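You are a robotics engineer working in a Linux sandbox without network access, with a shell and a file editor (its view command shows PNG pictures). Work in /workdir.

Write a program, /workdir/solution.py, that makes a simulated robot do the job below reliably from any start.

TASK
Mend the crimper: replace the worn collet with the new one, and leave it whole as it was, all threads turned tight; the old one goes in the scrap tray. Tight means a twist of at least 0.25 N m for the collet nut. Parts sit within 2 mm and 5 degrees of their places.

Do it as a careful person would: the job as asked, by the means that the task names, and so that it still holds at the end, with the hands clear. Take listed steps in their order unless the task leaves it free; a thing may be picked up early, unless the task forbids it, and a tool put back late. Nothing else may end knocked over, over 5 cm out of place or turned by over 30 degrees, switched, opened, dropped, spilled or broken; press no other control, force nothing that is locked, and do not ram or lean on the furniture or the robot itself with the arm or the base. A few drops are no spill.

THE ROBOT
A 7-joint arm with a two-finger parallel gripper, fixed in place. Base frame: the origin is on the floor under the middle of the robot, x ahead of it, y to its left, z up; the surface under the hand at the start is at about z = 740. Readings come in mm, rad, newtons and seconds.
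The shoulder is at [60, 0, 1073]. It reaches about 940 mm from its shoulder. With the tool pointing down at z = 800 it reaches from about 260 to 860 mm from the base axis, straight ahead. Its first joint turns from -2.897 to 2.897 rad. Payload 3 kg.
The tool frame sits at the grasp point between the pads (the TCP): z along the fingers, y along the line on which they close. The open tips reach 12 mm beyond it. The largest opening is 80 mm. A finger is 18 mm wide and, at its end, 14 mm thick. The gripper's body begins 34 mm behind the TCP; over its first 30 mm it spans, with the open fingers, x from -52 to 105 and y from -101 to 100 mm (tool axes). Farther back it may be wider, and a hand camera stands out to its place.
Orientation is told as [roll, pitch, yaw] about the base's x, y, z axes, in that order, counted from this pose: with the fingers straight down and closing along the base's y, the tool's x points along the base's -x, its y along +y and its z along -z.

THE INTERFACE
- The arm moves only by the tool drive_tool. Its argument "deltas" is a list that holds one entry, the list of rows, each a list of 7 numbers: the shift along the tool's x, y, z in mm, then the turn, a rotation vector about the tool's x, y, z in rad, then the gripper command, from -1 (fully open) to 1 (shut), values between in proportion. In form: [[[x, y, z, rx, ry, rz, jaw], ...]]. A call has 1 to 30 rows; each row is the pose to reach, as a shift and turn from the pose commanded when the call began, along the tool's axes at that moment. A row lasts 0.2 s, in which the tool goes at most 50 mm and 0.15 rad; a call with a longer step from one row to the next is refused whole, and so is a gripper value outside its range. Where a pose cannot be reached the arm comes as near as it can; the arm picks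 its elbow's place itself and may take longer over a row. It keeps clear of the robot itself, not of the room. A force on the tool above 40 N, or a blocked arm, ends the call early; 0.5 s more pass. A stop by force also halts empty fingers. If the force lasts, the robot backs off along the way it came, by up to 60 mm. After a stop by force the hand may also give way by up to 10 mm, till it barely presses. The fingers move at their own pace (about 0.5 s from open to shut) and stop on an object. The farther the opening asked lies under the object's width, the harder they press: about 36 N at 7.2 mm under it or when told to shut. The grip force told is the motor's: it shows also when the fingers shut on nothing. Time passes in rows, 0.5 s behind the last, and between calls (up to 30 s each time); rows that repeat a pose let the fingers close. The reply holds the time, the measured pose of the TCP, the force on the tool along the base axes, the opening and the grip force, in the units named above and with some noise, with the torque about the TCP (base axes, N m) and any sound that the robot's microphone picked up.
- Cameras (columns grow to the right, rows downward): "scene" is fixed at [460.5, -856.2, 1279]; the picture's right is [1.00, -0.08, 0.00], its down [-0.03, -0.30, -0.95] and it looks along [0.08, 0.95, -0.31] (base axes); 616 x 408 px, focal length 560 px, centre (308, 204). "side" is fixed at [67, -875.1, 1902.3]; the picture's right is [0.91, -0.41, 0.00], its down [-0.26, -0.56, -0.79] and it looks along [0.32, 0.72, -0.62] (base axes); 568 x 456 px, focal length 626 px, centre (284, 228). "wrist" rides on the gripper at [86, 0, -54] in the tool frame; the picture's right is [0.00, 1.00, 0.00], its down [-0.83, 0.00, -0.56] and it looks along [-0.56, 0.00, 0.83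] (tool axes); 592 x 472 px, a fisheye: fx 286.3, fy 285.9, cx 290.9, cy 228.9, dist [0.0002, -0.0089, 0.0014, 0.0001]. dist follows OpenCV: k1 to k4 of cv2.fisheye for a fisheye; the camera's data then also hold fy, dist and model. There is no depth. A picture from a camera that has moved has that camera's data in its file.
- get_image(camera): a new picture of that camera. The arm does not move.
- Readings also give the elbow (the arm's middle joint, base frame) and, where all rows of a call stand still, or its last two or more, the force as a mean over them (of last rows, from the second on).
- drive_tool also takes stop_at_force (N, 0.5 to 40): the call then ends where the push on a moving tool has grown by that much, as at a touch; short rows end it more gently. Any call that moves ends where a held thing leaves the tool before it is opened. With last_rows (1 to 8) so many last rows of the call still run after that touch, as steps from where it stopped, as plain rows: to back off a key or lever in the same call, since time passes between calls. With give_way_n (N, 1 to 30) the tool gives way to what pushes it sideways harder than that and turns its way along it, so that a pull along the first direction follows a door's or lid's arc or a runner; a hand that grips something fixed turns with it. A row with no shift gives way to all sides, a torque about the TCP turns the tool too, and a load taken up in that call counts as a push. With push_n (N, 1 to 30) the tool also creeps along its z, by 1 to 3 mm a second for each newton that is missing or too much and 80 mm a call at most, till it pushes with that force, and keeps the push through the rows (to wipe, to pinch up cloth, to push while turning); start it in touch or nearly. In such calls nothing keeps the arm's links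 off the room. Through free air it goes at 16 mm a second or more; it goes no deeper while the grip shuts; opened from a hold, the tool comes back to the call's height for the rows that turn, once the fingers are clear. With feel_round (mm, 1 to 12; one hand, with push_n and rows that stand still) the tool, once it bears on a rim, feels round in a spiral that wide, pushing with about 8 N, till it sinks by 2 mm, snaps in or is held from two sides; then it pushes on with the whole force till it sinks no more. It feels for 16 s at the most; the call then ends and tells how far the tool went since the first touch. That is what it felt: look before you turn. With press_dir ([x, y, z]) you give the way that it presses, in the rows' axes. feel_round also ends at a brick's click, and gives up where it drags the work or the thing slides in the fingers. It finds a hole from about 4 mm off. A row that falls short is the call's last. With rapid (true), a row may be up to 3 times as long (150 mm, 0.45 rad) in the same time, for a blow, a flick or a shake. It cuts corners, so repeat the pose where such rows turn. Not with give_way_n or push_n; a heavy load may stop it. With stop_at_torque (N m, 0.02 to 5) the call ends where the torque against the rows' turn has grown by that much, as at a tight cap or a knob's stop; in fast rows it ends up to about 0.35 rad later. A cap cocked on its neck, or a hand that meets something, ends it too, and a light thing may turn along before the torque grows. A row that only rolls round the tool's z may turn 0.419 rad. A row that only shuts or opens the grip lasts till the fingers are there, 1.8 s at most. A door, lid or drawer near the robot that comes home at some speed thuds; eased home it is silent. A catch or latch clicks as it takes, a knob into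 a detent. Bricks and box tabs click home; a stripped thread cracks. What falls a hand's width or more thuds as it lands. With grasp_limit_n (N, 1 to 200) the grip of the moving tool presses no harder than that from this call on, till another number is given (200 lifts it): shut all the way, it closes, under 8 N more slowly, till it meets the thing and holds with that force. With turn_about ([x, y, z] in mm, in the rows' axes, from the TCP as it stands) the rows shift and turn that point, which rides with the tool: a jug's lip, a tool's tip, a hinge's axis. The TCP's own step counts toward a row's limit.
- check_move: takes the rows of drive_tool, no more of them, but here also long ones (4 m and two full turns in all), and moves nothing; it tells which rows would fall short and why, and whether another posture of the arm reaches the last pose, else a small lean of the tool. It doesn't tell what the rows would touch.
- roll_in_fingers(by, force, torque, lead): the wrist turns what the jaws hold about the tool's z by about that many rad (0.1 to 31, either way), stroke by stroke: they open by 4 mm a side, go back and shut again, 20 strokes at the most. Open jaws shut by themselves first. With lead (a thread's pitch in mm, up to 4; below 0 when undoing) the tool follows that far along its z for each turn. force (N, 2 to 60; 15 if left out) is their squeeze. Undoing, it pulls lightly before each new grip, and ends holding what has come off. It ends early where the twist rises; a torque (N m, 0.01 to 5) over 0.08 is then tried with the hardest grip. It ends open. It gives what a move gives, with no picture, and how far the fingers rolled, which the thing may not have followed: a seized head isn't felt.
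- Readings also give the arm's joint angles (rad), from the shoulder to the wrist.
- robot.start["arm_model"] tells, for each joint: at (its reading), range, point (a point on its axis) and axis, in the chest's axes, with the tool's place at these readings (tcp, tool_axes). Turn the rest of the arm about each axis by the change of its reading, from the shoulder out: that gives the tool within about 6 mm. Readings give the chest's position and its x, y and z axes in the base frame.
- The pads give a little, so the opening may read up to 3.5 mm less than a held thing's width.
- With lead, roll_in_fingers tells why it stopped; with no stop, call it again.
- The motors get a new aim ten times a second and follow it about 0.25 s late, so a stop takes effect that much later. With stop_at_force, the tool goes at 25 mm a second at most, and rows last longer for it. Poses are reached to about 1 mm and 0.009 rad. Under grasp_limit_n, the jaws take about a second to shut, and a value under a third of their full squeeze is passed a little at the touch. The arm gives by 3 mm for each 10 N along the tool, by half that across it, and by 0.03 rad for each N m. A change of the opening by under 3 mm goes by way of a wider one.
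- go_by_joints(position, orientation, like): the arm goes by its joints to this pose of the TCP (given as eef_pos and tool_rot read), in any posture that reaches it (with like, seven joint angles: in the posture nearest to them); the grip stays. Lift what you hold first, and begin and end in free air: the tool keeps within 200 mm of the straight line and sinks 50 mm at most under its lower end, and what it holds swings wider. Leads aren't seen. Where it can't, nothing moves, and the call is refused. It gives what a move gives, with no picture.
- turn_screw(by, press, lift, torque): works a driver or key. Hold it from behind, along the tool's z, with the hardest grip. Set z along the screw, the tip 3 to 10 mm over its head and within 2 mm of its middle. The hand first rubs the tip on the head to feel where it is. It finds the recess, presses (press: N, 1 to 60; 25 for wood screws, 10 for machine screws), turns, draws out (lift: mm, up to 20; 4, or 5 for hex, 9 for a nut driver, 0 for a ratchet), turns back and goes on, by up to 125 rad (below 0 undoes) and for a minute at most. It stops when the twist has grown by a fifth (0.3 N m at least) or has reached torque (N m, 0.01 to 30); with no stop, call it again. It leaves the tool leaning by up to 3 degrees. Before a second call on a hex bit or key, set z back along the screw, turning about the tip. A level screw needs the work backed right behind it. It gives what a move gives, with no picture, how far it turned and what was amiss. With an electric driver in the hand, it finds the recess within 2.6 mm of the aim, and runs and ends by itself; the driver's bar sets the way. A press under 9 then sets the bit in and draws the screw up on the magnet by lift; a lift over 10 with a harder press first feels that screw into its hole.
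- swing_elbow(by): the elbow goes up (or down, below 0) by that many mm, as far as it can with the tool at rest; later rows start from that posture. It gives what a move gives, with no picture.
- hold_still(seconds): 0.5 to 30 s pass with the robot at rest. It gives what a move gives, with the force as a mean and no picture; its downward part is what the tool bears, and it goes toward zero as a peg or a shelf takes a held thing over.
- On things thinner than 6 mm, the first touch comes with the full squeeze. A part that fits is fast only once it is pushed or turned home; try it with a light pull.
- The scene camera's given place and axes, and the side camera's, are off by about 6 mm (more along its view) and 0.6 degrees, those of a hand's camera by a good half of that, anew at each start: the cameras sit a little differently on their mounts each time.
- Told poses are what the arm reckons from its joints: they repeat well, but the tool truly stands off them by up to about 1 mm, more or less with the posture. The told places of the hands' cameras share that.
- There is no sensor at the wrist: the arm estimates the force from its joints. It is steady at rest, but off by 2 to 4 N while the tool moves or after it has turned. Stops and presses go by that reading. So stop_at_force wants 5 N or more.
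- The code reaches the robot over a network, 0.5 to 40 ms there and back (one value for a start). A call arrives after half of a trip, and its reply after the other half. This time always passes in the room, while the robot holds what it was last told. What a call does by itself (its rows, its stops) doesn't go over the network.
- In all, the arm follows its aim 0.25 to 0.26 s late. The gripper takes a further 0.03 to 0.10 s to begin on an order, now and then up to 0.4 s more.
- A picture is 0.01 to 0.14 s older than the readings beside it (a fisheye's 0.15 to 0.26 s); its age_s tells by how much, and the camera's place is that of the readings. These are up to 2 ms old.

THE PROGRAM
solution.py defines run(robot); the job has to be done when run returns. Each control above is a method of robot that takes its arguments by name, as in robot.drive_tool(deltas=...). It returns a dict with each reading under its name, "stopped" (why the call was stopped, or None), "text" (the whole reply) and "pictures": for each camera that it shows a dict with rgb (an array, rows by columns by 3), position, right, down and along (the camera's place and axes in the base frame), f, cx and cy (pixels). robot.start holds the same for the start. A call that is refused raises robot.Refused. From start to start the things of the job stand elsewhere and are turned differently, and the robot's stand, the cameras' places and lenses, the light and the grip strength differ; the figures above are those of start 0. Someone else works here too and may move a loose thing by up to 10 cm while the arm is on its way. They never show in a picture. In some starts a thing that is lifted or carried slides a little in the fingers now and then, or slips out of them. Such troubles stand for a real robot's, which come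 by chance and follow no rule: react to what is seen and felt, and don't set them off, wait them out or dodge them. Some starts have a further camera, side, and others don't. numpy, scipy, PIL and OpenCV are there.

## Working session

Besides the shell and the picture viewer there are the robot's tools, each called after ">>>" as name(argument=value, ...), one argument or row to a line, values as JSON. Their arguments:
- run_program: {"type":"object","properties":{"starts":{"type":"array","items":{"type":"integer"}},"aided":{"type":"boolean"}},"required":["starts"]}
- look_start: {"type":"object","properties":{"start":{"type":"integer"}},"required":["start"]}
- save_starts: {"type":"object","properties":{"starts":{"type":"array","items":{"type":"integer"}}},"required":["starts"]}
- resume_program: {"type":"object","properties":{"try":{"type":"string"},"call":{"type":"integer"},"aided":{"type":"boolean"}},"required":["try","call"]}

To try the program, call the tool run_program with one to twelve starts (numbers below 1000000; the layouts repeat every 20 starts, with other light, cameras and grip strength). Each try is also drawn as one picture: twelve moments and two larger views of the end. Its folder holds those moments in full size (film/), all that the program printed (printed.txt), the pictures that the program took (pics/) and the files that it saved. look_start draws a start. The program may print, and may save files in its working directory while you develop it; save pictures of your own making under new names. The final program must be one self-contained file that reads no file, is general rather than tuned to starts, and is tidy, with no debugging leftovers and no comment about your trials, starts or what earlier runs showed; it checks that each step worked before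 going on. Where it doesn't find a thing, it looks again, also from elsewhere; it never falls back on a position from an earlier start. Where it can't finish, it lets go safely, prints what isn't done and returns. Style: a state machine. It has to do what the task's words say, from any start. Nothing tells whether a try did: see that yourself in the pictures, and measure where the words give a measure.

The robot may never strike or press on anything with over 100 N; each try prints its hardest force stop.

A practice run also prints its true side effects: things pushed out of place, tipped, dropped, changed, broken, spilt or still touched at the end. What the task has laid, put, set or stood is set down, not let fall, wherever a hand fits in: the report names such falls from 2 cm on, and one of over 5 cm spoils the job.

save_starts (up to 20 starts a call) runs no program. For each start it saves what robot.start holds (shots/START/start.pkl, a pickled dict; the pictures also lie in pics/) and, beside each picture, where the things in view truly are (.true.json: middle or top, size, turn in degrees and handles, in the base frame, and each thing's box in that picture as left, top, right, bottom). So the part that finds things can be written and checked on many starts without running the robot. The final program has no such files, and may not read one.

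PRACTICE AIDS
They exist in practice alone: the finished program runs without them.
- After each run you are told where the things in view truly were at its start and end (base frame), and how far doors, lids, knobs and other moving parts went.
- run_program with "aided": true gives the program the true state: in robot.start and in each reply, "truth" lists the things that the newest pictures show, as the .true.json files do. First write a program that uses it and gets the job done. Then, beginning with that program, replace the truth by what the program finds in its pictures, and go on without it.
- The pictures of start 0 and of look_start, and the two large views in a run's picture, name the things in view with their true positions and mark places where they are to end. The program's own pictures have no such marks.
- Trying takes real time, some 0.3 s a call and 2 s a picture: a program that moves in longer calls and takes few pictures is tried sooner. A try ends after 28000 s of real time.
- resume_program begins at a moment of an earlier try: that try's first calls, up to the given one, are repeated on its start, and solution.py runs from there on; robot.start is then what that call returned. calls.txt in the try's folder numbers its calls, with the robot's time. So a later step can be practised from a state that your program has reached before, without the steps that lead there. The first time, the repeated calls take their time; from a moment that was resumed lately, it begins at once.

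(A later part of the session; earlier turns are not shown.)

```bash
cd /workdir && cat p3_job.py
```

```text
# ---------------------------------------------------------------- the job

class State(enum.Enum):
    SURVEY = "find the crimper, the tray and the new collet"
    PULL_GUARD = "take off the finger guard"
    UNDO_NUT = "take off the collet nut"
    LIFT_RING = "take off the thrust ring"
    SCRAP_COLLET = "put the worn collet in the scrap tray"
    FIT_COLLET = "fit the new collet"
    FIT_RING = "fit the thrust ring"
    FIT_NUT = "screw the collet nut on and tighten it"
    FIT_GUARD = "fit the finger guard"
    CHECK = "check the finished job"
    RECOVER = "free the hand"
    TAKE_STOCK = "look whether the loose parts are where they were"
    GIVE_UP = "give up"
    LET_GO = "let go where the hand is"
    DONE = "done"


ATTEMPTS = 8
SLIDE = 12.                       # room left for a carried part to slide down in the fingers
# Poses from the crimper's foot that map the table and show the camera's mounting error: x, y, z, yaw, tilt.
SURVEY_POSES = ((-130, 0, 260, 0, 0), (0, 0, 260, 0, 0), (0, 0, 180, 1.6, 0), (0, 0, 180, -1.1, 0),
                (70, 0, 180, 0, 0), (0, 0, 165, 0, .45), (0, 0, 165, 0, -.35), (0, 0, 140, 0, 0))
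# Places, from the crimper, to look for a thing that isn't where it was.
LOOKOUTS = ((-110, 0), (20, -170), (20, 150), (100, 0), (-130, -190), (-130, 170))
# Offsets at which a part is tried on the spindle; the camera judges x less well than y.
FEELING_PATTERN = ((0, 0), (0, 0), (-.9, 0), (.9, 0), (0, -.8), (0, .8), (-1.8, 0), (1.8, 0),
                   (-1, -1), (1, 1), (-1, 1), (1, -1), (-2.8, 0), (2.8, 0), (0, -1.7), (0, 1.7))


class Job:
    def __init__(self, robot):
        self.robot, self.arm = robot, Arm(robot)
        self.camera = Camera(robot.start["pictures"]["wrist"], self.arm.position, self.arm.axes)
        self.bench = None
        self.tried = []           # poses that didn't bring the present step on
        self.placed = set()       # shapes that the hand itself has put where they belong
        self.steps = {
            State.SURVEY: self.survey,
            State.PULL_GUARD: lambda: self.take_off(GUARD),
            State.UNDO_NUT: lambda: self.take_off(NUT),
            State.LIFT_RING: lambda: self.take_off(RING),
            State.SCRAP_COLLET: self.scrap,
            State.FIT_COLLET: lambda: self.put_on(NEW),
            State.FIT_RING: lambda: self.put_on(RING),
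            State.FIT_NUT: self.put_on_nut,
            State.FIT_GUARD: lambda: self.put_on(GUARD),
            State.CHECK: self.check,
        }

    def run(self):
        """The state machine: each step leads to the next, a setback by way of RECOVER back to the step."""
        to_do, setbacks = list(self.steps), 0
        state = to_do[0]
        while state is not State.DONE:
            try:
                if state is State.RECOVER:
                    self.free_hand()
                    state = State.TAKE_STOCK if self.bench and setbacks > 1 else to_do[0]
                elif state is State.TAKE_STOCK:
                    self.take_stock()
                    state = to_do[0]
                elif state is State.GIVE_UP:
                    print("Not done:", "; ".join(step.value for step in to_do))
                    self.free_hand()
                    state = State.DONE
                elif state is State.LET_GO:
                    self.let_go_here()
                    state = State.DONE
                else:
                    self.steps[state]()
                    print("Done:", to_do.pop(0).value)
                    self.tried.clear()
                    setbacks, state = 0, to_do[0] if to_do else State.DONE
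            except (Setback, self.robot.Refused) as trouble:
                print(f"Setback ({state.value}): {trouble}")
                setbacks += 1
                way_out = {State.GIVE_UP: State.LET_GO, State.LET_GO: State.DONE}
                state = way_out.get(state, State.RECOVER if setbacks < ATTEMPTS else State.GIVE_UP)

    # ------------------------------------------------------------ steps

    def survey(self):
        """Look at the crimper from all round: calibrate the camera, map the table, find tray and new collet."""
        self.bench = None
        crimper = self.find_crimper()
        views = []
        for *offset, yaw, tilt in SURVEY_POSES:
            self.arm.move(crimper.foot + offset, yaw, tilt)
            views.append(self.look())
        self.calibrate(views, crimper)
        self.bench = bench = Bench(crimper)
        for shape in (GUARD, NUT, RING, WORN):
            bench.parts[shape] = bench.fitted_part(shape)
        bench.find_edges(views)
        for view in views:
            bench.note(view)
        if not bench.find_tray(views[:5], bench.bodies()):
            self.search_tray()
        self.search(NEW, views[:5])

    def take_off(self, shape):
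        """Take a part off the spindle and stand it on the table."""
        body = self.locate(shape)
        if self.bench.on_spindle(body):
            self.pick(body)
            self.park()
        self.stand_up(shape)

    def scrap(self):
        """Set the worn collet down in the tray; if it has fallen in, there is one try at doing that properly."""
        bench = self.bench
        if not (WORN in bench.parts and bench.on_spindle(bench.parts[WORN])) and self.tray_holds_scrap():
            if WORN in self.placed:
                return
            self.placed.add(WORN)
        self.pick(self.locate(WORN))
        self.set_down(lambda: bench.tray.places(), lambda view, _: self.tray_stays(view))
        self.placed.add(WORN)
        if not self.tray_holds_scrap():
            raise Setback("the worn collet isn't in the tray")

    def put_on(self, shape, rise=0.):
        """Bring a part home on the spindle; rise is how far over its seat it comes to rest."""
        bench = self.bench
        home = bench.table + shape.seat + rise

        def is_home(body):
            return bench.on_spindle(body) and body.lean < .07 and body.foot[2] < home + 2.5

        body = self.locate(shape)
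        if not bench.on_spindle(body) and not bench.on_table(body):
            body = self.stand_up(shape)
        if shape not in self.placed or not is_home(body):
            self.pick(body)
            self.insert(home)
            if shape is GUARD:
                self.latch()
            self.let_go()
            self.placed.add(shape)
            if not is_home(self.locate(shape)):
                raise Setback(f"the {shape.name} isn't home")

    def put_on_nut(self):
        """Set the nut on its thread unless it is there, tighten it, and look whether it is down."""
        bench = self.bench

        def height_over_seat():
            nut = self.locate(NUT)
            return nut.foot[2] - bench.table - NUT.seat if bench.on_spindle(nut) else np.inf

        if height_over_seat() > THREAD_LENGTH / 2:
            self.placed.discard(NUT)
            self.put_on(NUT, rise=THREAD_LENGTH)
            self.start_thread(bench.parts[NUT])
        else:
            self.reach_down(self.plan_grasp(bench.parts[NUT]))
        self.tighten()
        if height_over_seat() > 1.2:
            raise Setback("the collet nut isn't all the way down")

    def check(self):
        """Look at the tray and the guard once more, mend what is amiss, and draw back."""
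        self.scrap()
        self.put_on(GUARD)
        self.hover(self.bench.crimper.foot + [-100, 0, 240], 0)

    def free_hand(self):
        """Set down what the hand holds, and draw back."""
        arm = self.arm
        table = self.bench.table if self.bench else NOMINAL_TABLE
        if arm.width == 0 and not arm.held:
            with contextlib.suppress(Setback):
                arm.open()
        if arm.held and arm.cramped:
            self.put_back()
        elif arm.held:
            self.draw_off()
            self.park()
        if arm.cramped:
            arm.unwind(table + TALLEST + 60)
        else:
            arm.rise(max(table + 160 - arm.position[2], 0))

    def put_back(self):
        """Take the held part back the way it came, and shun the grasp that led a joint to its end."""
        grasp, *way = self.arm.trail
        for pose in reversed(way):
            self.arm.move(*pose, step=CARRY_STEP)
        self.let_go_here()
        self.tried.append(Pose(*grasp, self.arm.opening))

    def take_stock(self):
        """Find the parts on the table anew; one that fell may have knocked them."""
        for shape, body in list(self.bench.parts.items()):
            if self.bench.on_table(body):
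                self.locate(shape)

    def let_go_here(self):
        """Lower what the hand holds till it rests on something, and let go."""
        if self.arm.held and self.arm.touch_down(self.bench.table):
            self.let_go()

    # ------------------------------------------------------------ looking

    def look(self):
        self.arm.settle()
        rgb = self.robot.get_image(camera="wrist")["pictures"]["wrist"]["rgb"]
        view = View(self.camera, rgb, self.arm.measured_position, self.arm.measured_axes, self.arm.opening)
        if self.bench:
            self.bench.note(view)
        return view

    def find_crimper(self):
        """Find the guard on the crimper's deck: in one view from afar, then with a second from nearer."""
        arm = self.arm
        arm.rise(max(NOMINAL_TABLE + 300 - arm.position[2], 0))
        height = arm.position[2]
        spots = grid(np.arange(250, 800, 10), np.arange(-600, 610, 10), [NOMINAL_TABLE + GUARD.seat])
        spots = spots[np.linalg.norm(spots[:, :2], axis=1) < 830]
        points = (spots[:, None] + np.vstack([circle(24, 50, 8), circle(24, 15, 8)])).reshape(-1, 3)
        for lookout in ((430, 200), (430, 50), (380, 350), (430, -150), (380, -350)):
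            arm.move([*lookout, height], 0, 0)
            far = self.look()
            yellow = (far.read(far.coloured("yellow"), points) & far.shows(points)).reshape(len(spots), -1).mean(1)
            guesses = []
            while yellow.max() > .3 and len(guesses) < 40:
                spot = spots[yellow.argmax()]
                guesses.append(Body.standing(GUARD, spot, spot[2]))
                yellow[np.linalg.norm(spots - spot, axis=1) < 30] = 0
            for guard in best_shifts(guesses, [far], [], level_shifts(20, 2), 3):
                if agreement(fitted(guard, [far], [], (5, 5, 5, 1e-4, 1e-4, 1e-4)), [far], []) < GOOD_MATCH:
                    continue
                arm.move([*(guard.centre[:2] - [60, 0]), height])
                near = self.look()
                guard, = best_shifts([guard], [near], [], level_shifts(20, 2), 1)
                crimper = Body.standing(CRIMPER, guard.centre, guard.foot[2] - GUARD.seat)
                self.fit_crimper([near], crimper, guard, calibrate=False)
                if min(agreement(guard, [near], []), agreement(crimper, [near], [guard])) > GOOD_MATCH:
                    table = circle(120, 0, 60) + crimper.foot
                    self.camera.cast[:2] = np.median(near.read(near.tint, table), axis=0)[:2]
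                    return Body.standing(CRIMPER, crimper.centre, NOMINAL_TABLE)
        raise Setback("the crimper wasn't found")

    def fit_crimper(self, views, crimper, guard, calibrate):
        """Fit crimper and guard as one; with calibrate, also how the camera sits on the hand."""
        foot = crimper.foot

        def adjust(x):
            crimper.centre = foot + x[:3] + CRIMPER.height / 2 * UP
            guard.centre = crimper.foot + (GUARD.seat + GUARD.height / 2) * UP
            if calibrate:
                self.camera.correct(x[3:])

        fit(views, [crimper, guard], [], adjust, [20] * 3 + ([4] * 3 + [.008] * 3) * calibrate,
            (14, 10, 6, 4, 3, 2, 2) if calibrate else (5, 3, 2))

    def calibrate(self, views, crimper):
        guard = Body.standing(GUARD, crimper.centre, crimper.foot[2] + GUARD.seat)
        self.fit_crimper(views, crimper, guard, calibrate=True)
        if min(agreement(guard, [view], []) for view in views) < GOOD_MATCH:
            self.camera.correct(np.zeros(6))
            raise Setback("the views of the crimper don't agree")

    def lookouts(self, first):
        """Pairs of views from above, at this place first and then all round the crimper."""
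        for xy in (first[:2], *(self.bench.spindle + LOOKOUTS)):
            views = []
            for yaw in (-.6, .6):
                self.hover(within_reach(np.array([*xy, self.bench.table + 170]), 760), yaw, width=FULL_OPENING)
                views.append(self.look())
            yield views

    def search_tray(self):
        bench = self.bench
        for views in self.lookouts(bench.tray.centre if bench.tray else bench.spindle):
            if bench.find_tray(views, self.in_the_way()):
                return
        raise Setback("the scrap tray wasn't found")

    def in_the_way(self):
        return [*self.bench.bodies(), *([self.arm.load] if self.arm.held else [])]

    def search(self, shape, at_hand=None):
        """Find a part in whatever pose; at_hand are views to try before new ones are taken."""
        bench, doubtful, tried = self.bench, [], []

        def is_there(body):
            if any(np.linalg.norm(body.centre - place) < 15 for place in tried):
                return False
            tried.append(body.centre)
            return self.inspect(body)

        for views in itertools.chain([at_hand] if at_hand else [], self.lookouts(self.arm.position)):
            bench.find_tray(views, bench.bodies())
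            for score, body in bench.candidates(shape, views):
                if views is at_hand and score > SURE_MATCH and bench.on_table(body):
                    bench.parts[shape] = Body.standing(shape, body.centre, bench.table)
                    return
                if score < GOOD_MATCH:
                    doubtful.append((score, body))
                elif is_there(body):
                    return
        for score, body in sorted(doubtful, key=lambda pair: -pair[0])[:12]:
            if score > GOOD_MATCH / 2 and is_there(body):
                return
        raise Setback(f"the {shape.name} wasn't found")

    def inspect(self, guess):
        """Look closely from two sides for the part's pose; True if a third look bears that out."""
        bench, shape = self.bench, guess.shape
        low, high = yaw_limits(guess.centre)
        if abs(guess.axis[2]) > .7:
            yaws = (-.9, .9)
        else:
            first = (guess.heading - low + .3) % np.pi + low - .3
            yaws = np.clip([first, first + np.pi], low, high)
        views = []
        for yaw in yaws:
            self.hover(within_reach(guess.centre + (shape.radius + LOOK_HEIGHT) * UP, 810), yaw, width=FULL_OPENING)
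            views.append(self.look())
        others = bench.bodies()
        resting = [pose for level in bench.supports(guess.centre[:2])
                   for pose in resting_poses(shape, guess.centre, level, 24)]
        guesses = [guess, *best_shifts([guess, *resting], views, others, level_shifts(12, 1), 5)]
< truncated lines 330-401 >
...le) for angle in np.arange(-.7, .71, .1)]
        guesses = [expected.moved(swing, view.position - swing @ view.position + slide)
                   for swing in swings for slide in slides]
        guesses = best_shifts(guesses, [view], [], grid(range(-4, 5), [0], range(-4, 5)) @ frame.T, 4)
        steady = fitted(expected, [view], [], (.5, .3, .05, 1e-3, 1e-3, 1e-3), frame, (3, 2, 2))
        slid = [fitted(guess, [view], [], (3, .3, 3, .003, .1, .003), frame, (6, 4, 3, 2, 2))
                for guess in [expected, *guesses]]
        body = max([steady, *slid], key=lambda body: agreement(body, [view], []) + .05 * (body is steady)
                   - np.linalg.norm(body.centre - expected.centre) / 250)
        if agreement(body, [view], []) > GOOD_MATCH:
            self.arm.take_load(body)

    # ------------------------------------------------------------ planning

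    def best_pose(self, options, shape):
        """Of the (cost, pose), the cheapest that is in reach and leaves the hand room."""
        hindrance, refused = self.bench.hindrance(shape), []
        rated = [(cost + hindrance(pose) + 160 * sum(map(pose.is_like, self.tried)), pose) for cost, pose in options]
        for cost, pose in sorted(rated, key=lambda option: option[0]):
            if np.isinf(cost) or len(refused) > 40:
                break
            if not any(map(pose.is_like, refused)):
                if self.arm.reaches(pose):
                    return pose
                refused.append(pose)
        raise OutOfReach(f"no pose of the hand suits the {shape.name}")

    def plan_grasp(self, body):
        """A pose that takes the part; a fallen one so that it can be stood up, or else only moved."""
        if self.bench.on_spindle(body):
            return Pose(body.foot + body.shape.hold * UP, 0., 0., 2 * body.shape.radius)
        options = [(cost + 2 * abs(pose.yaw), pose.drawn_back(body))
                   for cost, pose in (*side_grasps(body), *end_grasps(body))]
        return self.best_pose([(cost, pose) for cost, pose in options if pose], body.shape)

    def plan_set_down(self, places):
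        """A pose that stands the held part at one of the places; failing that, on its side or on its top."""
        held, upright, options = self.arm.held, upright_tilt(self.arm.held), []
        shape, hindrance = held.shape, self.bench.hindrance(held.shape)
        tilts = TILTS
        if shape is not WORN:
            tilts = [0.] if abs(held.axis[1]) > .7 else [upright, 0.] if abs(upright) < .2 else TILTS
        rests = ((0, shape.settles), (np.pi / 2, LYING_LEAN), (np.pi, shape.settles))
        for yaw, tilt, (lean, tolerance) in itertools.product(np.arange(-1.6, 3.3, .4), tilts, rests):
            body = held.moved(tool_axes(yaw, tilt), 0)
            if abs(body.lean - lean) > tolerance:
                continue
            offset = np.array([*body.centre[:2], body.bottom])
            for cost, place in places:
                cost += 2 * abs(yaw) + 40 * abs(body.lean - lean) + (20 * abs(tilt) if shape is WORN else 40 * lean)
                if lean == np.pi / 2 and shape is not WORN:
                    cost += min(200, *map(hindrance, righting_poses(body.moved(np.eye(3), place - offset))))
                options.append((cost, Pose(place - offset, yaw, tilt, self.arm.opening, RELEASE_PLAY)))
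        return self.best_pose(options, shape)

    # ------------------------------------------------------------ moving

    def hover(self, position, yaw, tilt=0., width=None):
        """Go over all that is in the way to this pose, or as low over it as is safe."""
        arm, bench = self.arm, self.bench
        if width and not arm.held:
            arm.width = width
        heights = np.maximum(cv2.dilate(bench.heights(), disc(3)) + (SLIDE if arm.held else 0), 50)
        start, end = np.array([*arm.position[:2], 0, arm.yaw, arm.tilt]), np.array([*position[:2], 0, yaw, tilt])
        lowest = []
        for pose in np.linspace(start, end, int(np.linalg.norm((end - start) * [1, 1, 1, 100, 100]) / 8) + 2):
            axes = tool_axes(*pose[3:])
            points = hand_points(pose[:3], axes, max(arm.width, arm.opening))
            if arm.held:
                points = np.vstack([points, arm.held.moved(axes, pose[:3]).corners()])
            lowest.append(14 - bench.clearance(heights, points))
        level, height = max(lowest), max(position[2], lowest[-1])
        if np.allclose([*arm.position, arm.yaw, arm.tilt], [*position[:2], height, yaw, tilt], atol=.05):
            return
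        if level > arm.position[2] + 2:
            arm.rise(level - arm.position[2])
        arm.move([*position[:2], max(level, height)], yaw, tilt, CARRY_STEP if arm.held else STEP)
        if level > height + 2:
            arm.rise(height - level)

    def hover_over(self, pose):
        self.hover(pose.position + LOOK_HEIGHT * UP, pose.yaw, pose.tilt, pose.width)

    def reach_down(self, pose):
        """From above a part, bring the open fingers round it."""
        arm, height = self.arm, pose.position[2]
        self.hover_over(pose)
        arm.move([*pose.position[:2], arm.position[2]], pose.yaw, pose.tilt)
        if arm.touch_down(height, TOUCH_FORCE + 2, step=5) and arm.position[2] > height + 8:
            raise Setback("the fingers met something on their way down")

    def grip(self, span):
        arm, width = self.arm, self.arm.width
        arm.close()
        if not span - 4 < arm.opening < span + 1:
            arm.open(width - arm.opening)
            raise Setback("the fingers didn't close on the part alone")

    def take(self, body):
        """From now on the gripped part rides with the hand, centred and squared by the pads."""
        arm = self.arm
        arm.take_load(body)
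        axis = arm.held.axis
        squared = unit(axis * ([0, 1, 0] if abs(axis[1]) > .7 else [1, 0, 1]))
        arm.held.axes = turn(np.cross(axis, squared)) @ arm.held.axes
        arm.held.centre[1] = 0
        del self.bench.parts[body.shape]
        self.placed.discard(body.shape)

    def pick(self, body):
        """Grip the part and lift it clear; the nut has to be undone first."""
        self.tried.append(self.plan_grasp(body))
        self.reach_down(self.tried[-1])
        if body.shape is NUT and self.bench.on_spindle(body):
            self.unscrew(body)
        else:
            self.grip(self.tried[-1].span)
            self.take(body)
        self.tried.pop()
        self.draw_off()

    def draw_off(self):
        """Lift the held part straight up, gently, till it is clear of what it sat on."""
        arm, bench = self.arm, self.bench
        over_spindle = np.linalg.norm(arm.load.centre[:2] - bench.spindle) < 20
        rise = bench.stack_top() + 4 - arm.load.bottom if over_spindle else 10
        if rise > 0:
            arm.rise(rise, step=6)

    def let_go(self):
        """Open and draw back; the part is expected to settle where it is."""
        body, shape, bench = self.arm.load, self.arm.held.shape, self.bench
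        lowest = body.bottom
        support = min([*bench.supports(body.centre[:2]), bench.table], key=lambda level: abs(level - lowest))
        if bench.on_spindle(body):
            settled = Body.standing(shape, bench.spindle, body.foot[2])
        elif body.lean < shape.settles:
            settled = Body.standing(shape, body.foot, support)
        elif body.lean > np.pi - shape.settles:
            settled = Body.standing(shape, body.reversed().foot, support).reversed()
        else:
            settled = lying(shape, body.centre, support, body.heading)
        bench.parts[shape] = settled
        self.arm.open(RELEASE_PLAY)
        self.arm.rise(LOOK_HEIGHT, step=15)

    def set_down(self, places, is_ready):
        """Set the held part down at one of the places, once a look from above shows it to be ready."""
        arm = self.arm
        for _ in range(5):
            position, yaw, tilt, *_ = pose = self.plan_set_down(places())
            planned = arm.held.moved(tool_axes(yaw, tilt), position)
            self.hover_over(pose)
            view = self.look()
            self.check_hold(view)
            body = arm.held.moved(tool_axes(yaw, tilt), position)
            steady = abs(body.lean - planned.lean) < .15 and np.linalg.norm((body.centre - planned.centre)[:2]) < 3
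            if is_ready(view, np.array([*body.centre[:2], self.bench.table])) and steady:
                break
        else:
            raise Setback("no place was found to set the part down")
        if body.lean > body.shape.settles:
            self.tried.append(pose)
        height = position[2] + planned.bottom - body.bottom
        arm.rise(min(height + 30 - arm.position[2], 0), step=20)
        if not arm.touch_down(height - 14) or arm.position[2] > height + 22:
            raise Setback("the part didn't touch down where the table should be")
        self.let_go()

    def park(self):
        """Set the held part down on a free place of the table."""
        shape = self.arm.held.shape
        self.set_down(lambda: self.bench.free_places(shape, 16), self.is_free)

    def stand_up(self, shape):
        """See that a part stands upright on the table; a fallen one is turned in up to two goes."""
        for _ in range(4):
            body = self.locate(shape)
            if self.bench.on_table(body):
                return body
            self.pick(body)
            self.park()
        raise Setback(f"the {shape.name} doesn't stand")

    def insert(self, home):
        """Lower the held part onto the spindle till its foot is at this height; feel round if it catches."""
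        arm, bench = self.arm, self.bench
        mouth = bench.stack_top()

        def pose(xy, height):
            tilt, shape = upright_tilt(arm.held), arm.held.shape
            if abs(tilt) > .35 or np.linalg.norm(arm.held.foot) > shape.hold + 8:
                raise Setback(f"the {shape.name} has slid in the fingers")
            return np.array([*xy, height]) - tool_axes(0, tilt) @ arm.held.foot, 0., tilt

        self.hover(*pose(bench.spindle, mouth + 14))
        for offset in np.array(FEELING_PATTERN):
            if not offset.any():
                view = self.look()
                self.check_hold(view)
                spindle = fitted(bench.crimper, [view], [*bench.parts.values(), arm.load],
                                 (.5, .5, .3, 1e-4, 1e-4, 1e-4), reaches=(3, 2, 2)).centre[:2]
            arm.move(*pose(spindle + offset, arm.load.foot[2]), step=10)
            arm.move(*pose(spindle + offset, mouth + 3), step=10)
            miss = np.array([*(spindle + offset - arm.load.foot[:2]), 0])
            arm.move(arm.position + miss)
            arm.touch_down(arm.position[2] + home - 7 - arm.load.foot[2])
            # The tips of a tilted hand can land on the spindle just before the part is down.
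            if arm.load.foot[2] < home + 1.5 + 6 * abs(arm.tilt):
                return
            arm.rise(mouth + 5 - arm.load.foot[2], step=6)
        raise Setback(f"the {arm.held.shape.name} doesn't go home")

    def latch(self):
        """Press the held guard into its catch till a light pull no longer lifts it."""
        arm = self.arm
        for depth in (4, 6, 8):
            arm.rise(-depth, step=1)
            arm.settle()
            arm.rise(arm.measured_position[2] - arm.position[2], step=2)
            if not arm.follows_pull(1.6):
                return
        raise Setback("the finger guard doesn't latch")

    # ------------------------------------------------------------ the thread

    def stroke_yaws(self):
        first = yaw_limits(self.bench.spindle)[0] + .3
        return first, first + STROKE

    def unscrew(self, nut):
        """With the fingers round the nut, undo it stroke by stroke till a light pull lifts it."""
        arm = self.arm
        first, last = self.stroke_yaws()
        position = np.array([*self.bench.spindle, nut.foot[2] + NUT.hold])
        nearly_off = self.bench.table + NUT.seat + THREAD_LENGTH + NUT.hold - 2 * STROKE_LEAD
        for _ in range(16):
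            arm.move(position, step=10)
            arm.move(yaw=first, swing=.35)
            self.grip(2 * NUT.radius)
            if position[2] > nearly_off and arm.follows_pull(NUT_PULL):
                self.take(Body.standing(NUT, arm.measured_position, arm.measured_position[2] - NUT.hold))
                return
            position = position + STROKE_LEAD * UP
            arm.move(position, last, swing=.3)
            arm.open()
        raise Setback("the collet nut doesn't come off")

    def start_thread(self, nut):
        """Turn the nut under a light push till a pull no longer lifts it."""
        arm = self.arm
        first, last = self.stroke_yaws()
        position = np.array([*self.bench.spindle, nut.foot[2] + NUT.hold])
        self.reach_down(self.plan_grasp(nut))
        for _ in range(5):
            arm.move(position, step=10)
            arm.move(yaw=last, swing=.35)
            self.grip(2 * NUT.radius)
            loose = arm.follows_pull(NUT_PULL)
            if loose:
                arm.move(position - 1.5 * UP, step=1)
                arm.move(position - (1.5 + STROKE_LEAD) * UP, first)
            arm.move([*position[:2], position[2] - STROKE_LEAD * loose], step=1)
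            arm.open()
            if not loose:
                return
        raise Setback("the collet nut doesn't catch its thread")

    def firm_twist(self, position):
        """Turn the nut on with a firm grip; the twist that it bears while the pads slip on it."""
        arm, twists = self.arm, []
        arm.move(position, self.stroke_yaws()[1] - .3, 0.)
        self.grip(2 * NUT.radius)
        while len(twists) < 17 and arm.move(yaw=arm.yaw - .1, swing=.06, stop_at_force=30):
            twists.append(arm.reading["wrist_torque"][2])
        arm.open()
        return np.median(twists[1:]) if len(twists) > 8 else 0.

    def tighten(self):
        """Run the nut down till the twist rises, then make sure of that twist with a stroke of its own."""
        arm, bench = self.arm, self.bench
        seated = bench.fitted_part(NUT)
        position = seated.foot + NUT.hold * UP
        for by in (20, *[6] * 7):
            arm.move([*position[:2], max(arm.position[2], position[2])], np.mean(self.stroke_yaws()), 0.)
            arm.reading = self.robot.roll_in_fingers(by=by, torque=TIGHTENING_TORQUE, lead=PITCH)
            arm.take_measured_pose()
            if by == 20 and not arm.reading["stopped"]:
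                continue
            twist = self.firm_twist(position)
            print(f"Twist on the collet nut: {twist:.2f} N m")
            if twist > 1.2 * TIGHT:
                bench.parts[NUT] = seated
                arm.rise(LOOK_HEIGHT, step=15)
                return
        raise Setback("the collet nut doesn't come tight")


def run(robot):
    Job(robot).run()
```

```bash
cd /workdir && sed -n 328,403p p3_job.py
```

```text
                   for pose in resting_poses(shape, guess.centre, level, 24)]
        guesses = [guess, *best_shifts([guess, *resting], views, others, level_shifts(12, 1), 5)]
        found = [fitted(pose, views, others, (4, 4, 4, .2, .2, .2), reaches=(6, 4, 3, 2, 2)) for pose in guesses]
        body = max(found, key=lambda body: agreement(body, views, others))
        return agreement(body, views, others) > SURE_MATCH and bench.has_room_for(body) and self.confirm(body)

    def confirm(self, guess):
        """Look from right above the pose that would take the part; note it on the map, or strike it off."""
        bench, shape = self.bench, guess.shape
        bench.parts[shape] = guess
        try:
            self.hover_over(self.plan_grasp(guess))
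        except OutOfReach:
            del bench.parts[shape]
            return False
        views, others = [self.look()], bench.bodies(shape)
        if bench.on_spindle(guess):
            guess, = best_shifts([guess], views, others, grid([0], [0], np.arange(-7, 7.1, .5)), 1)
            guess = fitted(guess, views, others, (.01, 1, 2, 1e-4, 1e-4, 1e-4))
            if shape is not NUT and abs(guess.foot[2] - bench.table - shape.seat) < 2:
                guess = bench.fitted_part(shape)
        else:
            guess, = best_shifts([guess], views, others, level_shifts(8, 1), 1)
        bench.parts[shape] = fitted(guess, views, others, (3, 3, .01, 1e-3, 1e-3, .1))
        if agreement(bench.parts[shape], views, others) < GOOD_MATCH:
            del bench.parts[shape]
        return shape in bench.parts

    def locate(self, shape):
        """Make sure where a part is; search for it if it isn't where it was."""
        if shape not in self.bench.parts or not self.confirm(self.bench.parts[shape]):
            self.search(shape)
        return self.bench.parts[shape]

    def tray_holds_scrap(self):
        """Look into the tray from above: whether the worn collet rests on its floor."""
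        bench = self.bench
        for _ in range(3):
            self.hover(within_reach(bench.tray.foot + 110 * UP, 810), 0., width=FULL_OPENING)
            view = self.look()
            if self.tray_stays(view):
                break
        for score, body in bench.candidates(WORN, [view]):
            if score > FAINT_MATCH and bench.tray.holds(body.centre) and body.bottom < bench.table + TRAY_FLOOR + 4:
                bench.parts[WORN] = body
                return True
        return False

    def tray_stays(self, view):
        """Whether the view shows the tray where it was; if not, it is found anew."""
        before = self.bench.tray.centre
        if not self.bench.find_tray([view], self.in_the_way()):
            self.search_tray()
            return False
        return np.linalg.norm(self.bench.tray.centre - before) < 4

    def is_free(self, view, place):
        """Whether the view shows bare table at this place; if not, the place is struck off the map."""
        bench, radius = self.bench, self.arm.held.shape.radius + 14
        points = level_shifts(radius, 2)
        points = points[np.linalg.norm(points, axis=1) < radius] + place
        points = points[view.shows(points) & ~view.read(view.silhouette(self.arm.load, 7), points)]
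        tint = view.read(view.tint, points) - self.camera.cast
        foreign = (view.read(view.steepness, points) > .5) | (abs(tint[:, :2]).max(1) > .3)
        if foreign.sum() > .02 * len(points):
            bench.bare[bench.footprint(circle(radius, 0, 16) + place) > 0] = False
            return False
        return True

    def check_hold(self, view):
        """Measure how the part sits in the fingers; it may have slid or swung between the pads."""
        expected, frame, shape = self.arm.load, view.axes, self.arm.held.shape
        slides = grid((-8, 0, 8), [0], np.arange(-4, shape.height - shape.hold + TIP_REACH, 8)) @ frame.T
        swings = [turn(frame[:, 1] * angle) for angle in np.arange(-.7, .71, .1)]
        guesses = [expected.moved(swing, view.position - swing @ view.position + slide)
                   for swing in swings for slide in slides]
```

```bash
cd /workdir && cat p2_bench.py
```

```text
# ---------------------------------------------------------------- the bench

def block(xs, ys, zs, step=9):
    """Points on the faces of a box."""
    points = grid(*(np.linspace(low, high, int((high - low) / step) + 2) for low, high in (xs, ys, zs)))
    return points[((points == points.min(0)) | (points == points.max(0))).any(1)]


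HAND = np.vstack([block((-52, 35), (-101, 101), (-90, -PALM_DEPTH)),
                  block((35, 105), (-28, 28), (-90, -PALM_DEPTH)),
                  *(circle(58, -depth, 36) for depth in range(100, 280, 12))])
FINGER = np.vstack([block((-9, 9), (0, 14), (-10, TIP_REACH), 4), block((-12, 12), (5, 26), (-PALM_DEPTH, -10), 6)])
WRIST = np.vstack([circle(62 * np.cos(angle), -62 * np.sin(angle), 30) for angle in np.arange(0, 1.6, .25)])


def wrist_centre(position, axes):
    inward = unit((SHOULDER - position) * [1, 1, 0])
    return position - WRIST_DEPTH * axes[:, 2] + 88 * unit(inward - axes[:, 2] * (inward @ axes[:, 2]))


def hand_points(position, axes, *openings):
    """Points on hand and wrist. The fingers may come closer to things than the rest."""
    finger = np.vstack([FINGER + [0, opening / 2, 0] for opening in openings])
    fingers = np.vstack([finger, finger * [1, -1, 1]]) @ axes.T + 5 * UP
    return np.vstack([HAND @ axes.T + position, fingers + position, WRIST + wrist_centre(position, axes)])


def yaw_limits(position):
    """The yaws that the last joint allows at this place."""
    bearing = np.arctan2(position[1], position[0])
    return bearing - 1.8, bearing + 3.3


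def within_reach(position, farthest):
    """The nearest place at which the hand can point down with ease."""
    radius = np.linalg.norm(position[:2])
    return np.array([*(position[:2] * np.clip(radius, 370, farthest) / radius), position[2]])


def upright_tilt(held):
    """The tilt of the hand at which a part, given in the tool's frame, stands upright."""
    return np.arctan2(held.axis[0], -held.axis[2])


def in_tool_frame(body, position, axes):
    """The body as the tool at this pose sees it; a reversible one with its top to the palm."""
    held = body.moved(axes.T, -position @ axes)
    return held.reversed() if body.shape.reversible and held.axis[2] > 0 else held


class Pose(NamedTuple):
    """Where the hand is to be; the width of the part between its pads, and how much wider they open."""
    position: np.ndarray
    yaw: float
    tilt: float
    span: float
    play: float = GRASP_PLAY

    @property
    def width(self):
        return min(self.span + self.play, FULL_OPENING)

    def is_like(self, other):
        return (np.linalg.norm(self.position - other.position) < 15
                and abs(self.yaw - other.yaw) < .3 and abs(self.tilt - other.tilt) < .25)

    def strain(self):
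        """A cost for a wrist that comes straight, where it may flip, and for an arm folded up or at full stretch."""
        axes, radius = tool_axes(self.yaw, self.tilt), np.linalg.norm(self.position[:2])
        bend = (radius - 300) / 560 - 1.45 * axes[:2, 2] @ self.position[:2] / radius
        stretch = np.linalg.norm(wrist_centre(self.position + LOOK_HEIGHT * UP, axes) - SHOULDER)
        return 300 * max(.1 - bend, 0) + 3 * max(stretch - 690, 0) + max(220 - stretch, 0)

    def drawn_back(self, body):
        """Moved back till the palm clears the body and the tips what it rests on; None if the pads would miss it."""
        along, corners = tool_axes(self.yaw, self.tilt)[:, 2], body.corners()
        tips = self.position[2] - TIP_REACH * np.cos(self.tilt) - 9 * abs(np.sin(self.tilt))
        for_palm = ((self.position - corners) @ along).max() - PALM_DEPTH + 4
        back = max(0, for_palm, (body.bottom + 2 - tips) / np.cos(self.tilt))
        return self._replace(position=self.position - back * along) if for_palm < 9 else None


def side_grasps(body):
    """(cost, pose) of grasps across the part. Those from which it can be stood up come cheapest."""
    shape, standing = body.shape, body.lean < .1
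    yaws = np.arange(-1.6, 3.3, .2) if abs(body.axis[2]) > .995 else body.heading + np.pi * np.arange(-1, 3)
    hold = shape.hold if standing else min(shape.hold, shape.drums[0][2] - 5)
    for yaw, tilt in itertools.product(yaws, (0, -.15, .15, -.3, .3) if standing else TILTS):
        axes = tool_axes(yaw, tilt)
        position = body.centre + body.axis * np.copysign(hold - shape.height / 2, -body.axis @ axes[:, 2])
        upright_at = upright_tilt(in_tool_frame(body, position, axes))
        lean = abs(upright_at - np.clip(upright_at, *SET_DOWN_TILTS))
        if standing or shape is WORN:
            cost = 30 * abs(tilt)
        elif lean < shape.settles or lean < np.pi / 2 + LYING_LEAN < body.lean:
            cost = 30 * lean
        else:
            cost = 100 + 10 * abs(tilt)
        for narrower in (0, 10):
            yield cost + narrower, Pose(position, yaw, tilt, 2 * shape.radius, GRASP_PLAY - narrower)


def end_grasps(body):
    """(cost, pose) of grasps by the ends of a lying part, which serve to get it out of a corner."""
    yaws = body.heading + np.pi * np.arange(-1.5, 2) if abs(body.axis[2]) < .3 else ()
    rim = body.centre + body.shape.bore * UP      # any lower, a pad would sink into the bore
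    for yaw, tilt, aside in itertools.product(yaws, TILTS[::2], (-8, -4, 0, 4, 8)):
        cost = (30 if body.shape is WORN else 105) + 10 * abs(tilt) + aside ** 2 / 3
        yield cost, Pose(rim + aside * tool_axes(yaw)[:, 0], yaw, tilt, body.shape.height, 14)


def righting_poses(body):
    """Poses of the hand that lean over the top of a lying part, so that it can be stood up."""
    poses = [Pose(body.centre, body.heading + turns * np.pi, -.35 if turns % 2 else .75, 2 * body.shape.radius)
             for turns in range(-1, 3)]
    return [pose.drawn_back(body) or pose for pose in poses]


class Bench:
    """A map of the table round the crimper, and where the parts and the tray stand on it."""
    CELL = 3.

    def __init__(self, crimper):
        self.crimper, self.parts, self.tray = crimper, {}, None
        steps = np.arange(-WORK_RADIUS, WORK_RADIUS, self.CELL)
        self.origin = crimper.centre[:2] - WORK_RADIUS
        self.cells = grid(steps, steps, [0])[:, [1, 0, 2]] + [*crimper.centre[:2], 0]
        self.bare = np.zeros((len(steps), len(steps)), bool)      # seen to be bare table
        self.pale = self.bare.copy()      # at least as light as the table
        self.beyond = self.bare.copy()    # past the table's edges
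        self.aside = self.bare.copy()     # far past its ends, where other things may stand

    @property
    def table(self):
        return self.crimper.foot[2]

    @property
    def spindle(self):
        return self.crimper.centre[:2]

    def bodies(self, but=None):
        return [self.crimper, *(body for shape, body in self.parts.items() if shape is not but)]

    def fitted_part(self, shape, rise=0.):
        return Body.standing(shape, self.spindle, self.table + shape.seat + rise)

    def on_spindle(self, body):
        return np.linalg.norm(body.centre[:2] - self.spindle) < 6 and body.lean < .3

    def on_table(self, body):
        return body.lean < .1 and abs(body.foot[2] - self.table) < 2.5

    def has_room_for(self, body):
        """False for a pose off the table or within the crimper."""
        points = body.inner_points() - self.crimper.foot
        within = (np.linalg.norm(points[:, :2], axis=1) < DECK_RADIUS - 2) & (points[:, 2] < DECK_TOP - 2)
        return not within.any() and not self.at(self.beyond, body.inner_points()).mean() > .7

    def stack_top(self):
        return max(body.top for body in self.bodies() if self.on_spindle(body))

    def cell_of(self, points):
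        return np.rint((points[..., :2] - self.origin) / self.CELL).astype(np.int32)

    def at(self, layer, points):
        column, row = np.clip(self.cell_of(points), 0, len(layer) - 1).T
        return layer[row, column]

    def footprint(self, points):
        layer = np.zeros(self.bare.shape, np.uint8)
        return cv2.fillConvexPoly(layer, cv2.convexHull(self.cell_of(points)), 1)

    def lay_flat(self, view, image, height):
        """The image as it falls on the map's cells at this height; zero where they don't show."""
        points = self.cells + (self.table + height) * UP
        return (view.read(image, points) * view.shows(points)).reshape(self.bare.shape)

    def distance_to(self, layer):
        return cv2.distanceTransform((layer == 0).astype(np.uint8), cv2.DIST_L2, 5) * self.CELL

    def find_edges(self, views):
        """Mark what lies beyond the table's edges: long lines, alike in all views, with no table behind them."""
        def mean_of(image):
            seen = sum(self.lay_flat(view, np.ones_like(view.steepness), 0) for view in views)
            return sum(self.lay_flat(view, image(view), 0) for view in views) / np.maximum(seen, 1)

        steep, bare = mean_of(lambda view: np.minimum(view.steepness, .5)), mean_of(View.bare_table)
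        middle, far, near = len(steep) // 2, int(190 / self.CELL), int(100 / self.CELL)
        for turns, lines in ((0, slice(middle - far, middle + far)), (1, slice(middle - near, middle + far)),
                             (3, slice(middle - far, middle + near))):
            profile = np.percentile(np.rot90(steep, turns)[lines, :middle - near], 15, axis=0)
            edge = np.flatnonzero(profile >= .6 * profile.max()).max()
            if profile.max() > .15 and edge > 0 and np.rot90(bare, turns)[lines, :edge].mean() < .2:
                np.rot90(self.beyond, turns)[:, :edge] = True
                if turns:
                    np.rot90(self.aside, turns)[:, :max(edge - near, 0)] = True

    def note(self, view):
        """Add what the view shows of bare table and of pale things."""
        bare = self.lay_flat(view, view.bare_table(), 0) & ~self.beyond
        if bare.any() and (not self.bare.any() or self.bare[bare].mean() > .5):
            light = self.lay_flat(view, view.tint[..., 2], 0)
            self.bare |= bare
            self.pale |= light > np.median(light[bare]) - .1

    def find_tray(self, views, others):
        """Fit the tray where it stood, or else to a large red patch; False if it isn't in the views."""
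        def guesses():
            if self.tray:
                yield self.tray
            for view in views:
                red = self.lay_flat(view, view.coloured("red"), TRAY.height / 2) & ~self.beyond
                red = cv2.morphologyEx(red.astype(np.uint8), cv2.MORPH_OPEN, disc(5))
                for middle in cv2.connectedComponentsWithStats(red)[3][1:]:
                    centre = np.array([*(self.origin + middle * self.CELL), self.table + TRAY.height / 2])
                    turned = [Tray(TRAY, centre, turn(UP * yaw)) for yaw in np.arange(0, np.pi, .08)]
                    yield from best_shifts(best_shifts(turned, views, others, level_shifts(24, 2), 6),
                                           views, others, level_shifts(6, 1), 1)

        for guess in guesses():
            tray = fitted(guess, views, others, (6, 6, .01, 1e-4, 1e-4, .1), reaches=(10, 6, 4, 3, 2))
            if agreement(tray, views, others) > 1.8 * GOOD_MATCH:
                self.tray = tray
                return True
        return False

    def heights(self, but=None):
        """How high things stand over each cell, leaving out the part of that shape."""
        # What is neither bare table nor a known thing counts as flat if it is narrow, else as clutter.
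        known = self.footprint(circle(PLATE_REACH + 22, 0, 24) + self.crimper.foot)
        for body in self.parts.values():
            known |= cv2.dilate(self.footprint(body.corners()), disc(8))
        if self.tray:
            known |= self.footprint(self.tray.rectangle(25, 0))
        free = cv2.dilate((self.bare | self.beyond).astype(np.uint8), disc(1))
        unknown = 1 - free
        heights = unknown * PLATE_TOP
        if but in self.parts:
            own = cv2.dilate(self.footprint(self.parts[but].corners()), disc(6))
            heights[cv2.morphologyEx(unknown & ~own, cv2.MORPH_CLOSE, disc(3)) < own] = 0
        heights[cv2.morphologyEx(unknown & ~known, cv2.MORPH_OPEN, disc(4)) > 0] = CLUTTER
        # Large things behind the crimper rise from their foot; pale ones are leaflets, which lean back.
        far_side = (self.cells[:, 0] > self.spindle[0] + 60).reshape(self.bare.shape)
        large = cv2.morphologyEx(unknown & ~known, cv2.MORPH_OPEN, disc(24)) & far_side
        pale = cv2.morphologyEx(unknown & self.pale & ~known, cv2.MORPH_OPEN, disc(3))
        leaflet = cv2.dilate(large & cv2.dilate(pale, disc(15)), disc(10))
        leaflet &= cv2.morphologyEx(unknown, cv2.MORPH_OPEN, disc(8)) & far_side
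        depth = np.cumsum(np.maximum.accumulate(large | leaflet, axis=1), axis=1) * self.CELL
        heights = np.maximum(heights * (1 - leaflet), np.minimum(LEAFLET_SLOPE * depth, TALLEST))
        heights[0] = TALLEST * ~self.beyond[0]
        heights[self.aside] = 120
        # The known things go in by their models.
        heights[self.footprint(circle(PLATE_REACH, 0, 4, np.pi / 4) + self.crimper.foot) > 0] = PLATE_TOP
        for bolt in circle(BOLT_REACH, 0, 4, np.pi / 4) + self.crimper.foot:
            heights[self.footprint(circle(5, 0, 8) + bolt) > 0] = BOLT_TOP
        if self.tray:
            heights[self.footprint(self.tray.rectangle(0, 0)) > 0] = TRAY.height
            heights[self.footprint(self.tray.rectangle(-5, 0)) > 0] = TRAY_FLOOR
        for body in self.bodies(but):
            for corners in body.corners().reshape(len(body.shape.drums), -1, 3):
                heights = np.maximum(heights, self.footprint(corners) * (corners[:, 2].max() - self.table))
        return heights

    def clearance(self, heights, points):
        """By how much the lowest of the points is above the things under it."""
        return (points[:, 2] - self.table - self.at(heights, points)).min()

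    def hindrance(self, shape):
        """A function that rates a pose of the hand at this part: by its strain and how near it comes to things."""
        heights = self.heights(shape)
        maps = [(heights, 12), (cv2.dilate(heights, disc(1)), 1), (cv2.dilate(heights, disc(3)), 1)]

        def rate(pose):
            low, high = yaw_limits(pose.position)
            if not low <= pose.yaw <= high:
                return np.inf
            points = hand_points(pose.position, tool_axes(pose.yaw, pose.tilt), pose.span + 2, pose.width)
            return pose.strain() + sum(weight * max(3 - self.clearance(layer, points), 0) for layer, weight in maps)

        return rate

    def free_places(self, shape, count):
        """(cost, place) of roomy spots on the table: near the crimper, on the robot's side, far from the edges."""
        room = self.distance_to(~self.bare | (self.heights(shape) > 0)).ravel() - shape.radius
        offset = self.cells[:, :2] - self.spindle
        cost = (np.maximum(50 - room, 0) / 2 + np.linalg.norm(offset, axis=1) / 20
                + np.maximum(offset @ unit(self.spindle), -60) / 20
                + np.maximum(220 - self.distance_to(self.beyond).ravel(), 0) / 12)
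        cost[(room < 20) | (np.linalg.norm(self.cells, axis=1) < 370)] = np.inf
        places = []
        while len(places) < count and np.isfinite(cost.min()):
            place = self.cells[cost.argmin()] + self.table * UP
            places.append((cost.min(), place))
            cost[np.linalg.norm(self.cells[:, :2] - place[:2], axis=1) < 50] = np.inf
        return places

    def supports(self, xy):
        """The heights at which a loose thing may rest here."""
        if self.tray and self.tray.holds(np.array([*xy, 0])):
            return [self.table + TRAY_FLOOR]
        distance = np.linalg.norm(xy - self.spindle)
        if distance < 20:
            return [self.stack_top()]
        zones = ((0, DECK_RADIUS + 5, np.inf),
                 (PLATE_TOP, DECK_RADIUS, PLATE_REACH + 7),
                 (DECK_TOP, 0, DECK_RADIUS + 5))
        under = [body for body in self.parts.values() if np.linalg.norm(xy - body.centre[:2]) < body.shape.radius]
        return ([self.table + height for height, inner, outer in zones if inner < distance < outer]
                + [body.top for body in under])

    def coloured_spots(self, shape, views, count=16):
        """Places near the hand where the views show the part's colour, first those where nothing stood before."""
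        heights = self.heights(shape)
        spots = self.cells.reshape(*self.bare.shape, 3)[::3, ::3].reshape(-1, 3)
        near = np.min([np.linalg.norm((spots - view.position)[:, :2], axis=1) for view in views], axis=0) < 280
        spots = spots[near & self.at((self.distance_to(self.bare) < 70) & (heights <= CLUTTER) & ~self.beyond, spots)]
        spots = np.array([[*spot[:2], level] for spot in spots for level in self.supports(spot[:2])]).reshape(-1, 3)
        radius = min(shape.radius, shape.height)
        around = np.vstack([circle(.6 * radius, .8 * radius, 6), circle(.3 * radius, 1.2 * radius, 3)])
        points = (spots[:, None] + around).reshape(-1, 3)
        hits, looks = np.zeros(len(points)), np.zeros(len(points))
        for view in views:
            shown = view.shows(points, self.bodies(shape))
            clear = np.all([(step[:, 2] - self.table > self.at(heights, step))
                            for step in np.linspace(points, view.eye, 12)[1:7]], axis=0)
            hits += shown * np.where(clear, 1, .5) * view.read(view.coloured(shape.colour) & ~view.bare_table(), points)
            looks += shown
        hits, looks = hits.reshape(len(spots), -1).sum(1), looks.reshape(len(spots), -1).sum(1)
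        likely, found = hits / (looks + 3) * np.where(self.at(self.bare, spots), 1, .7), []
        while len(found) < count and likely.max(initial=0) > .15:
            spot = spots[likely.argmax()]
            found.append(spot)
            likely[(np.linalg.norm(spots - spot, axis=1) < 12 + radius / 2) & (spots[:, 2] == spot[2])] = 0
        return found

    def candidates(self, shape, views):
        """(agreement, pose) of what may be the part, the best first: loose, or anywhere on the spindle."""
        others = self.bodies(shape)
        groups = [resting_poses(shape, spot, spot[2], 18) for spot in self.coloured_spots(shape, views)]
        guesses = [pose for group in groups for pose in best_shifts(group, views, others, level_shifts(14, 2), 2)]
        threaded = [self.fitted_part(shape, rise) for rise in range(0, 36, 3)]
        rated = []
        for guess in guesses + best_shifts(threaded, views, others, level_shifts(2, 1), 1):
            body = fitted(guess, views, others, (5, 5, 2, .1, .1, .2))
            in_sight = np.mean([view.shows(body.inner_points(), others) for view in views])
            if self.has_room_for(body):
                rated.append((agreement(body, views, others) * min(in_sight / .6, 1), body))
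        return sorted(rated, key=lambda pair: -pair[0])


# ---------------------------------------------------------------- the arm

class Setback(Exception):
    """A step did not work out; it is begun again with a fresh look."""


class OutOfReach(Setback):
    """No pose of the hand does what is wanted."""


class Arm:
    """Moves the tool by poses in the base frame and keeps track of the commanded pose."""

    def __init__(self, robot):
        self.robot, self.reading = robot, robot.start
        self.width = FULL_OPENING
        self.held = None          # the part in the fingers, in the tool's frame
        self.trail = []           # the (position, yaw, tilt) from which each move with that part began
        self.cramped = False      # whether a joint has run into its end
        self.take_measured_pose()

    @property
    def measured_position(self):
        return np.array(self.reading["eef_pos"], float)

    @property
    def measured_axes(self):
        return Rotation.from_euler("xyz", self.reading["tool_rot"]).as_matrix() @ TOOL_DOWN

    @property
    def opening(self):
        return self.reading["opening"]

    @property
    def load(self):
        """The held part in the base frame."""
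        return self.held.moved(self.measured_axes, self.measured_position)

    def take_load(self, body):
        self.held = in_tool_frame(body, self.measured_position, self.measured_axes)

    def take_measured_pose(self):
        self.position, self.axes = self.measured_position, self.measured_axes
        rough_yaw = np.arctan2(self.position[1], self.position[0]) - self.reading["joint angles"][6]
        self.yaw = np.unwrap([rough_yaw, np.arctan2(-self.axes[0, 1], self.axes[1, 1])])[1]
        self.tilt = np.arcsin(self.axes[2, 0])

    def rows(self, poses):
        """The rows of drive_tool for these (position, yaw, tilt)."""
        jaw, rows, turned = float(np.clip(1 - 2 * self.width / FULL_OPENING, -1, 1)), [], np.zeros(3)
        for position, yaw, tilt in poses:
            # Past half a turn the rotation vector has to go on growing, not flip.
            short = Rotation.from_matrix(self.axes.T @ tool_axes(yaw, tilt)).as_rotvec()
            turned = min(short, short - 2 * np.pi * unit(short), key=lambda way: np.linalg.norm(way - turned))
            rows.append([*((position - self.position) @ self.axes).tolist(), *turned.tolist(), jaw])
        return rows

    def reaches(self, pose):
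        """Whether the arm can get from here to this pose, coming from above."""
        position, yaw, tilt, *_ = pose
        start, over = [*self.position, self.yaw, self.tilt], [*(position + LOOK_HEIGHT * UP), yaw, tilt]
        way = [(pose[:3], *pose[3:]) for pose in np.linspace(start, over, 4)[1:]]
        reply = self.robot.check_move(deltas=[self.rows([*way, (position, yaw, tilt)])])
        return "every row is in reach" in reply["text"]

    def drive(self, poses, **options):
        """Run through the poses; False if a touch that was asked for ended that early."""
        self.reading = self.robot.drive_tool(deltas=[self.rows([*poses, poses[-1]])], **options)
        stopped = self.reading["stopped"] or ""
        fell_short = "out of reach" in self.reading["text"]
        way = poses[-1][0] - self.position
        if fell_short or (stopped and "on the row's line" not in stopped):
            self.take_measured_pose()
        else:
            gone = (self.measured_position - self.position) @ way / max(way @ way, 1e-9) if stopped else 1
            self.position, (self.yaw, self.tilt) = self.position + gone * way, poses[-1][1:]
            self.axes = tool_axes(self.yaw, self.tilt)
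        self.cramped |= fell_short
        self.check_grip()
        if fell_short:
            raise Setback("a pose was out of reach")
        if stopped and "stop_at_force" not in options:
            raise Setback(f"the arm was {stopped}")
        return not stopped

    def check_grip(self):
        if self.held and (self.opening < 6 or "left the tool" in (self.reading["stopped"] or "")):
            name, self.held = self.held.shape.name, None
            raise Setback(f"the {name} slipped out of the fingers")

    def move(self, position=None, yaw=None, tilt=None, step=STEP, swing=.13, **options):
        """A straight move, in rows of at most step and swing."""
        self.trail = [*self.trail, (self.position, self.yaw, self.tilt)] if self.held else []
        start = np.array([*self.position, self.yaw, self.tilt])
        end = np.array([*(self.position if position is None else position),
                        self.yaw if yaw is None else yaw, self.tilt if tilt is None else tilt])
        count = int(max(np.linalg.norm((end - start)[:3]) / step, np.linalg.norm((end - start)[3:]) / swing)) + 1
        poses = [(pose[:3], *pose[3:]) for pose in np.linspace(start, end, count + 1)[1:]]
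        return all(self.drive(poses[first:first + 29], **options) for first in range(0, count, 29))

    def rise(self, by, **options):
        return self.move(self.position + by * UP, **options)

    def unwind(self, height):
        """With an empty hand, rise as far toward this height as the joints allow and take up the usual posture."""
        with contextlib.suppress(Setback):
            self.rise(max(height - self.position[2], 0))
        position = within_reach(np.array([*self.position[:2], height]), 550)
        bearing = float(np.arctan2(position[1], position[0]))
        self.reading = self.robot.go_by_joints(position=position.tolist(), orientation=[0, 0, bearing],
                                               like=[bearing, 0, 0, 2.2, 0, .9, 0])
        self.take_measured_pose()
        self.cramped = False

    def touch_down(self, height, force=TOUCH_FORCE, step=2.):
        """Sink slowly to this height; True if something was met on the way."""
        return not self.move([*self.position[:2], height], step=step, stop_at_force=force)

    def follows_pull(self, by):
        """Pull lightly, by way of the arm's give: True if the gripped thing comes along."""
        before = self.measured_position[2]
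        self.rise(by, step=1.2)
        follows = self.measured_position[2] > before + by / 2
        if not follows:
            self.rise(-by)
        return follows

    def open(self, play=GRASP_PLAY):
        self.width, self.held = min(self.opening + play, FULL_OPENING), None
        self.move()

    def close(self):
        self.width = 0.
        self.move(grasp_limit_n=GRIP_FORCE)

    def settle(self):
        self.reading = self.robot.hold_still(seconds=.8)
        self.check_grip()
```

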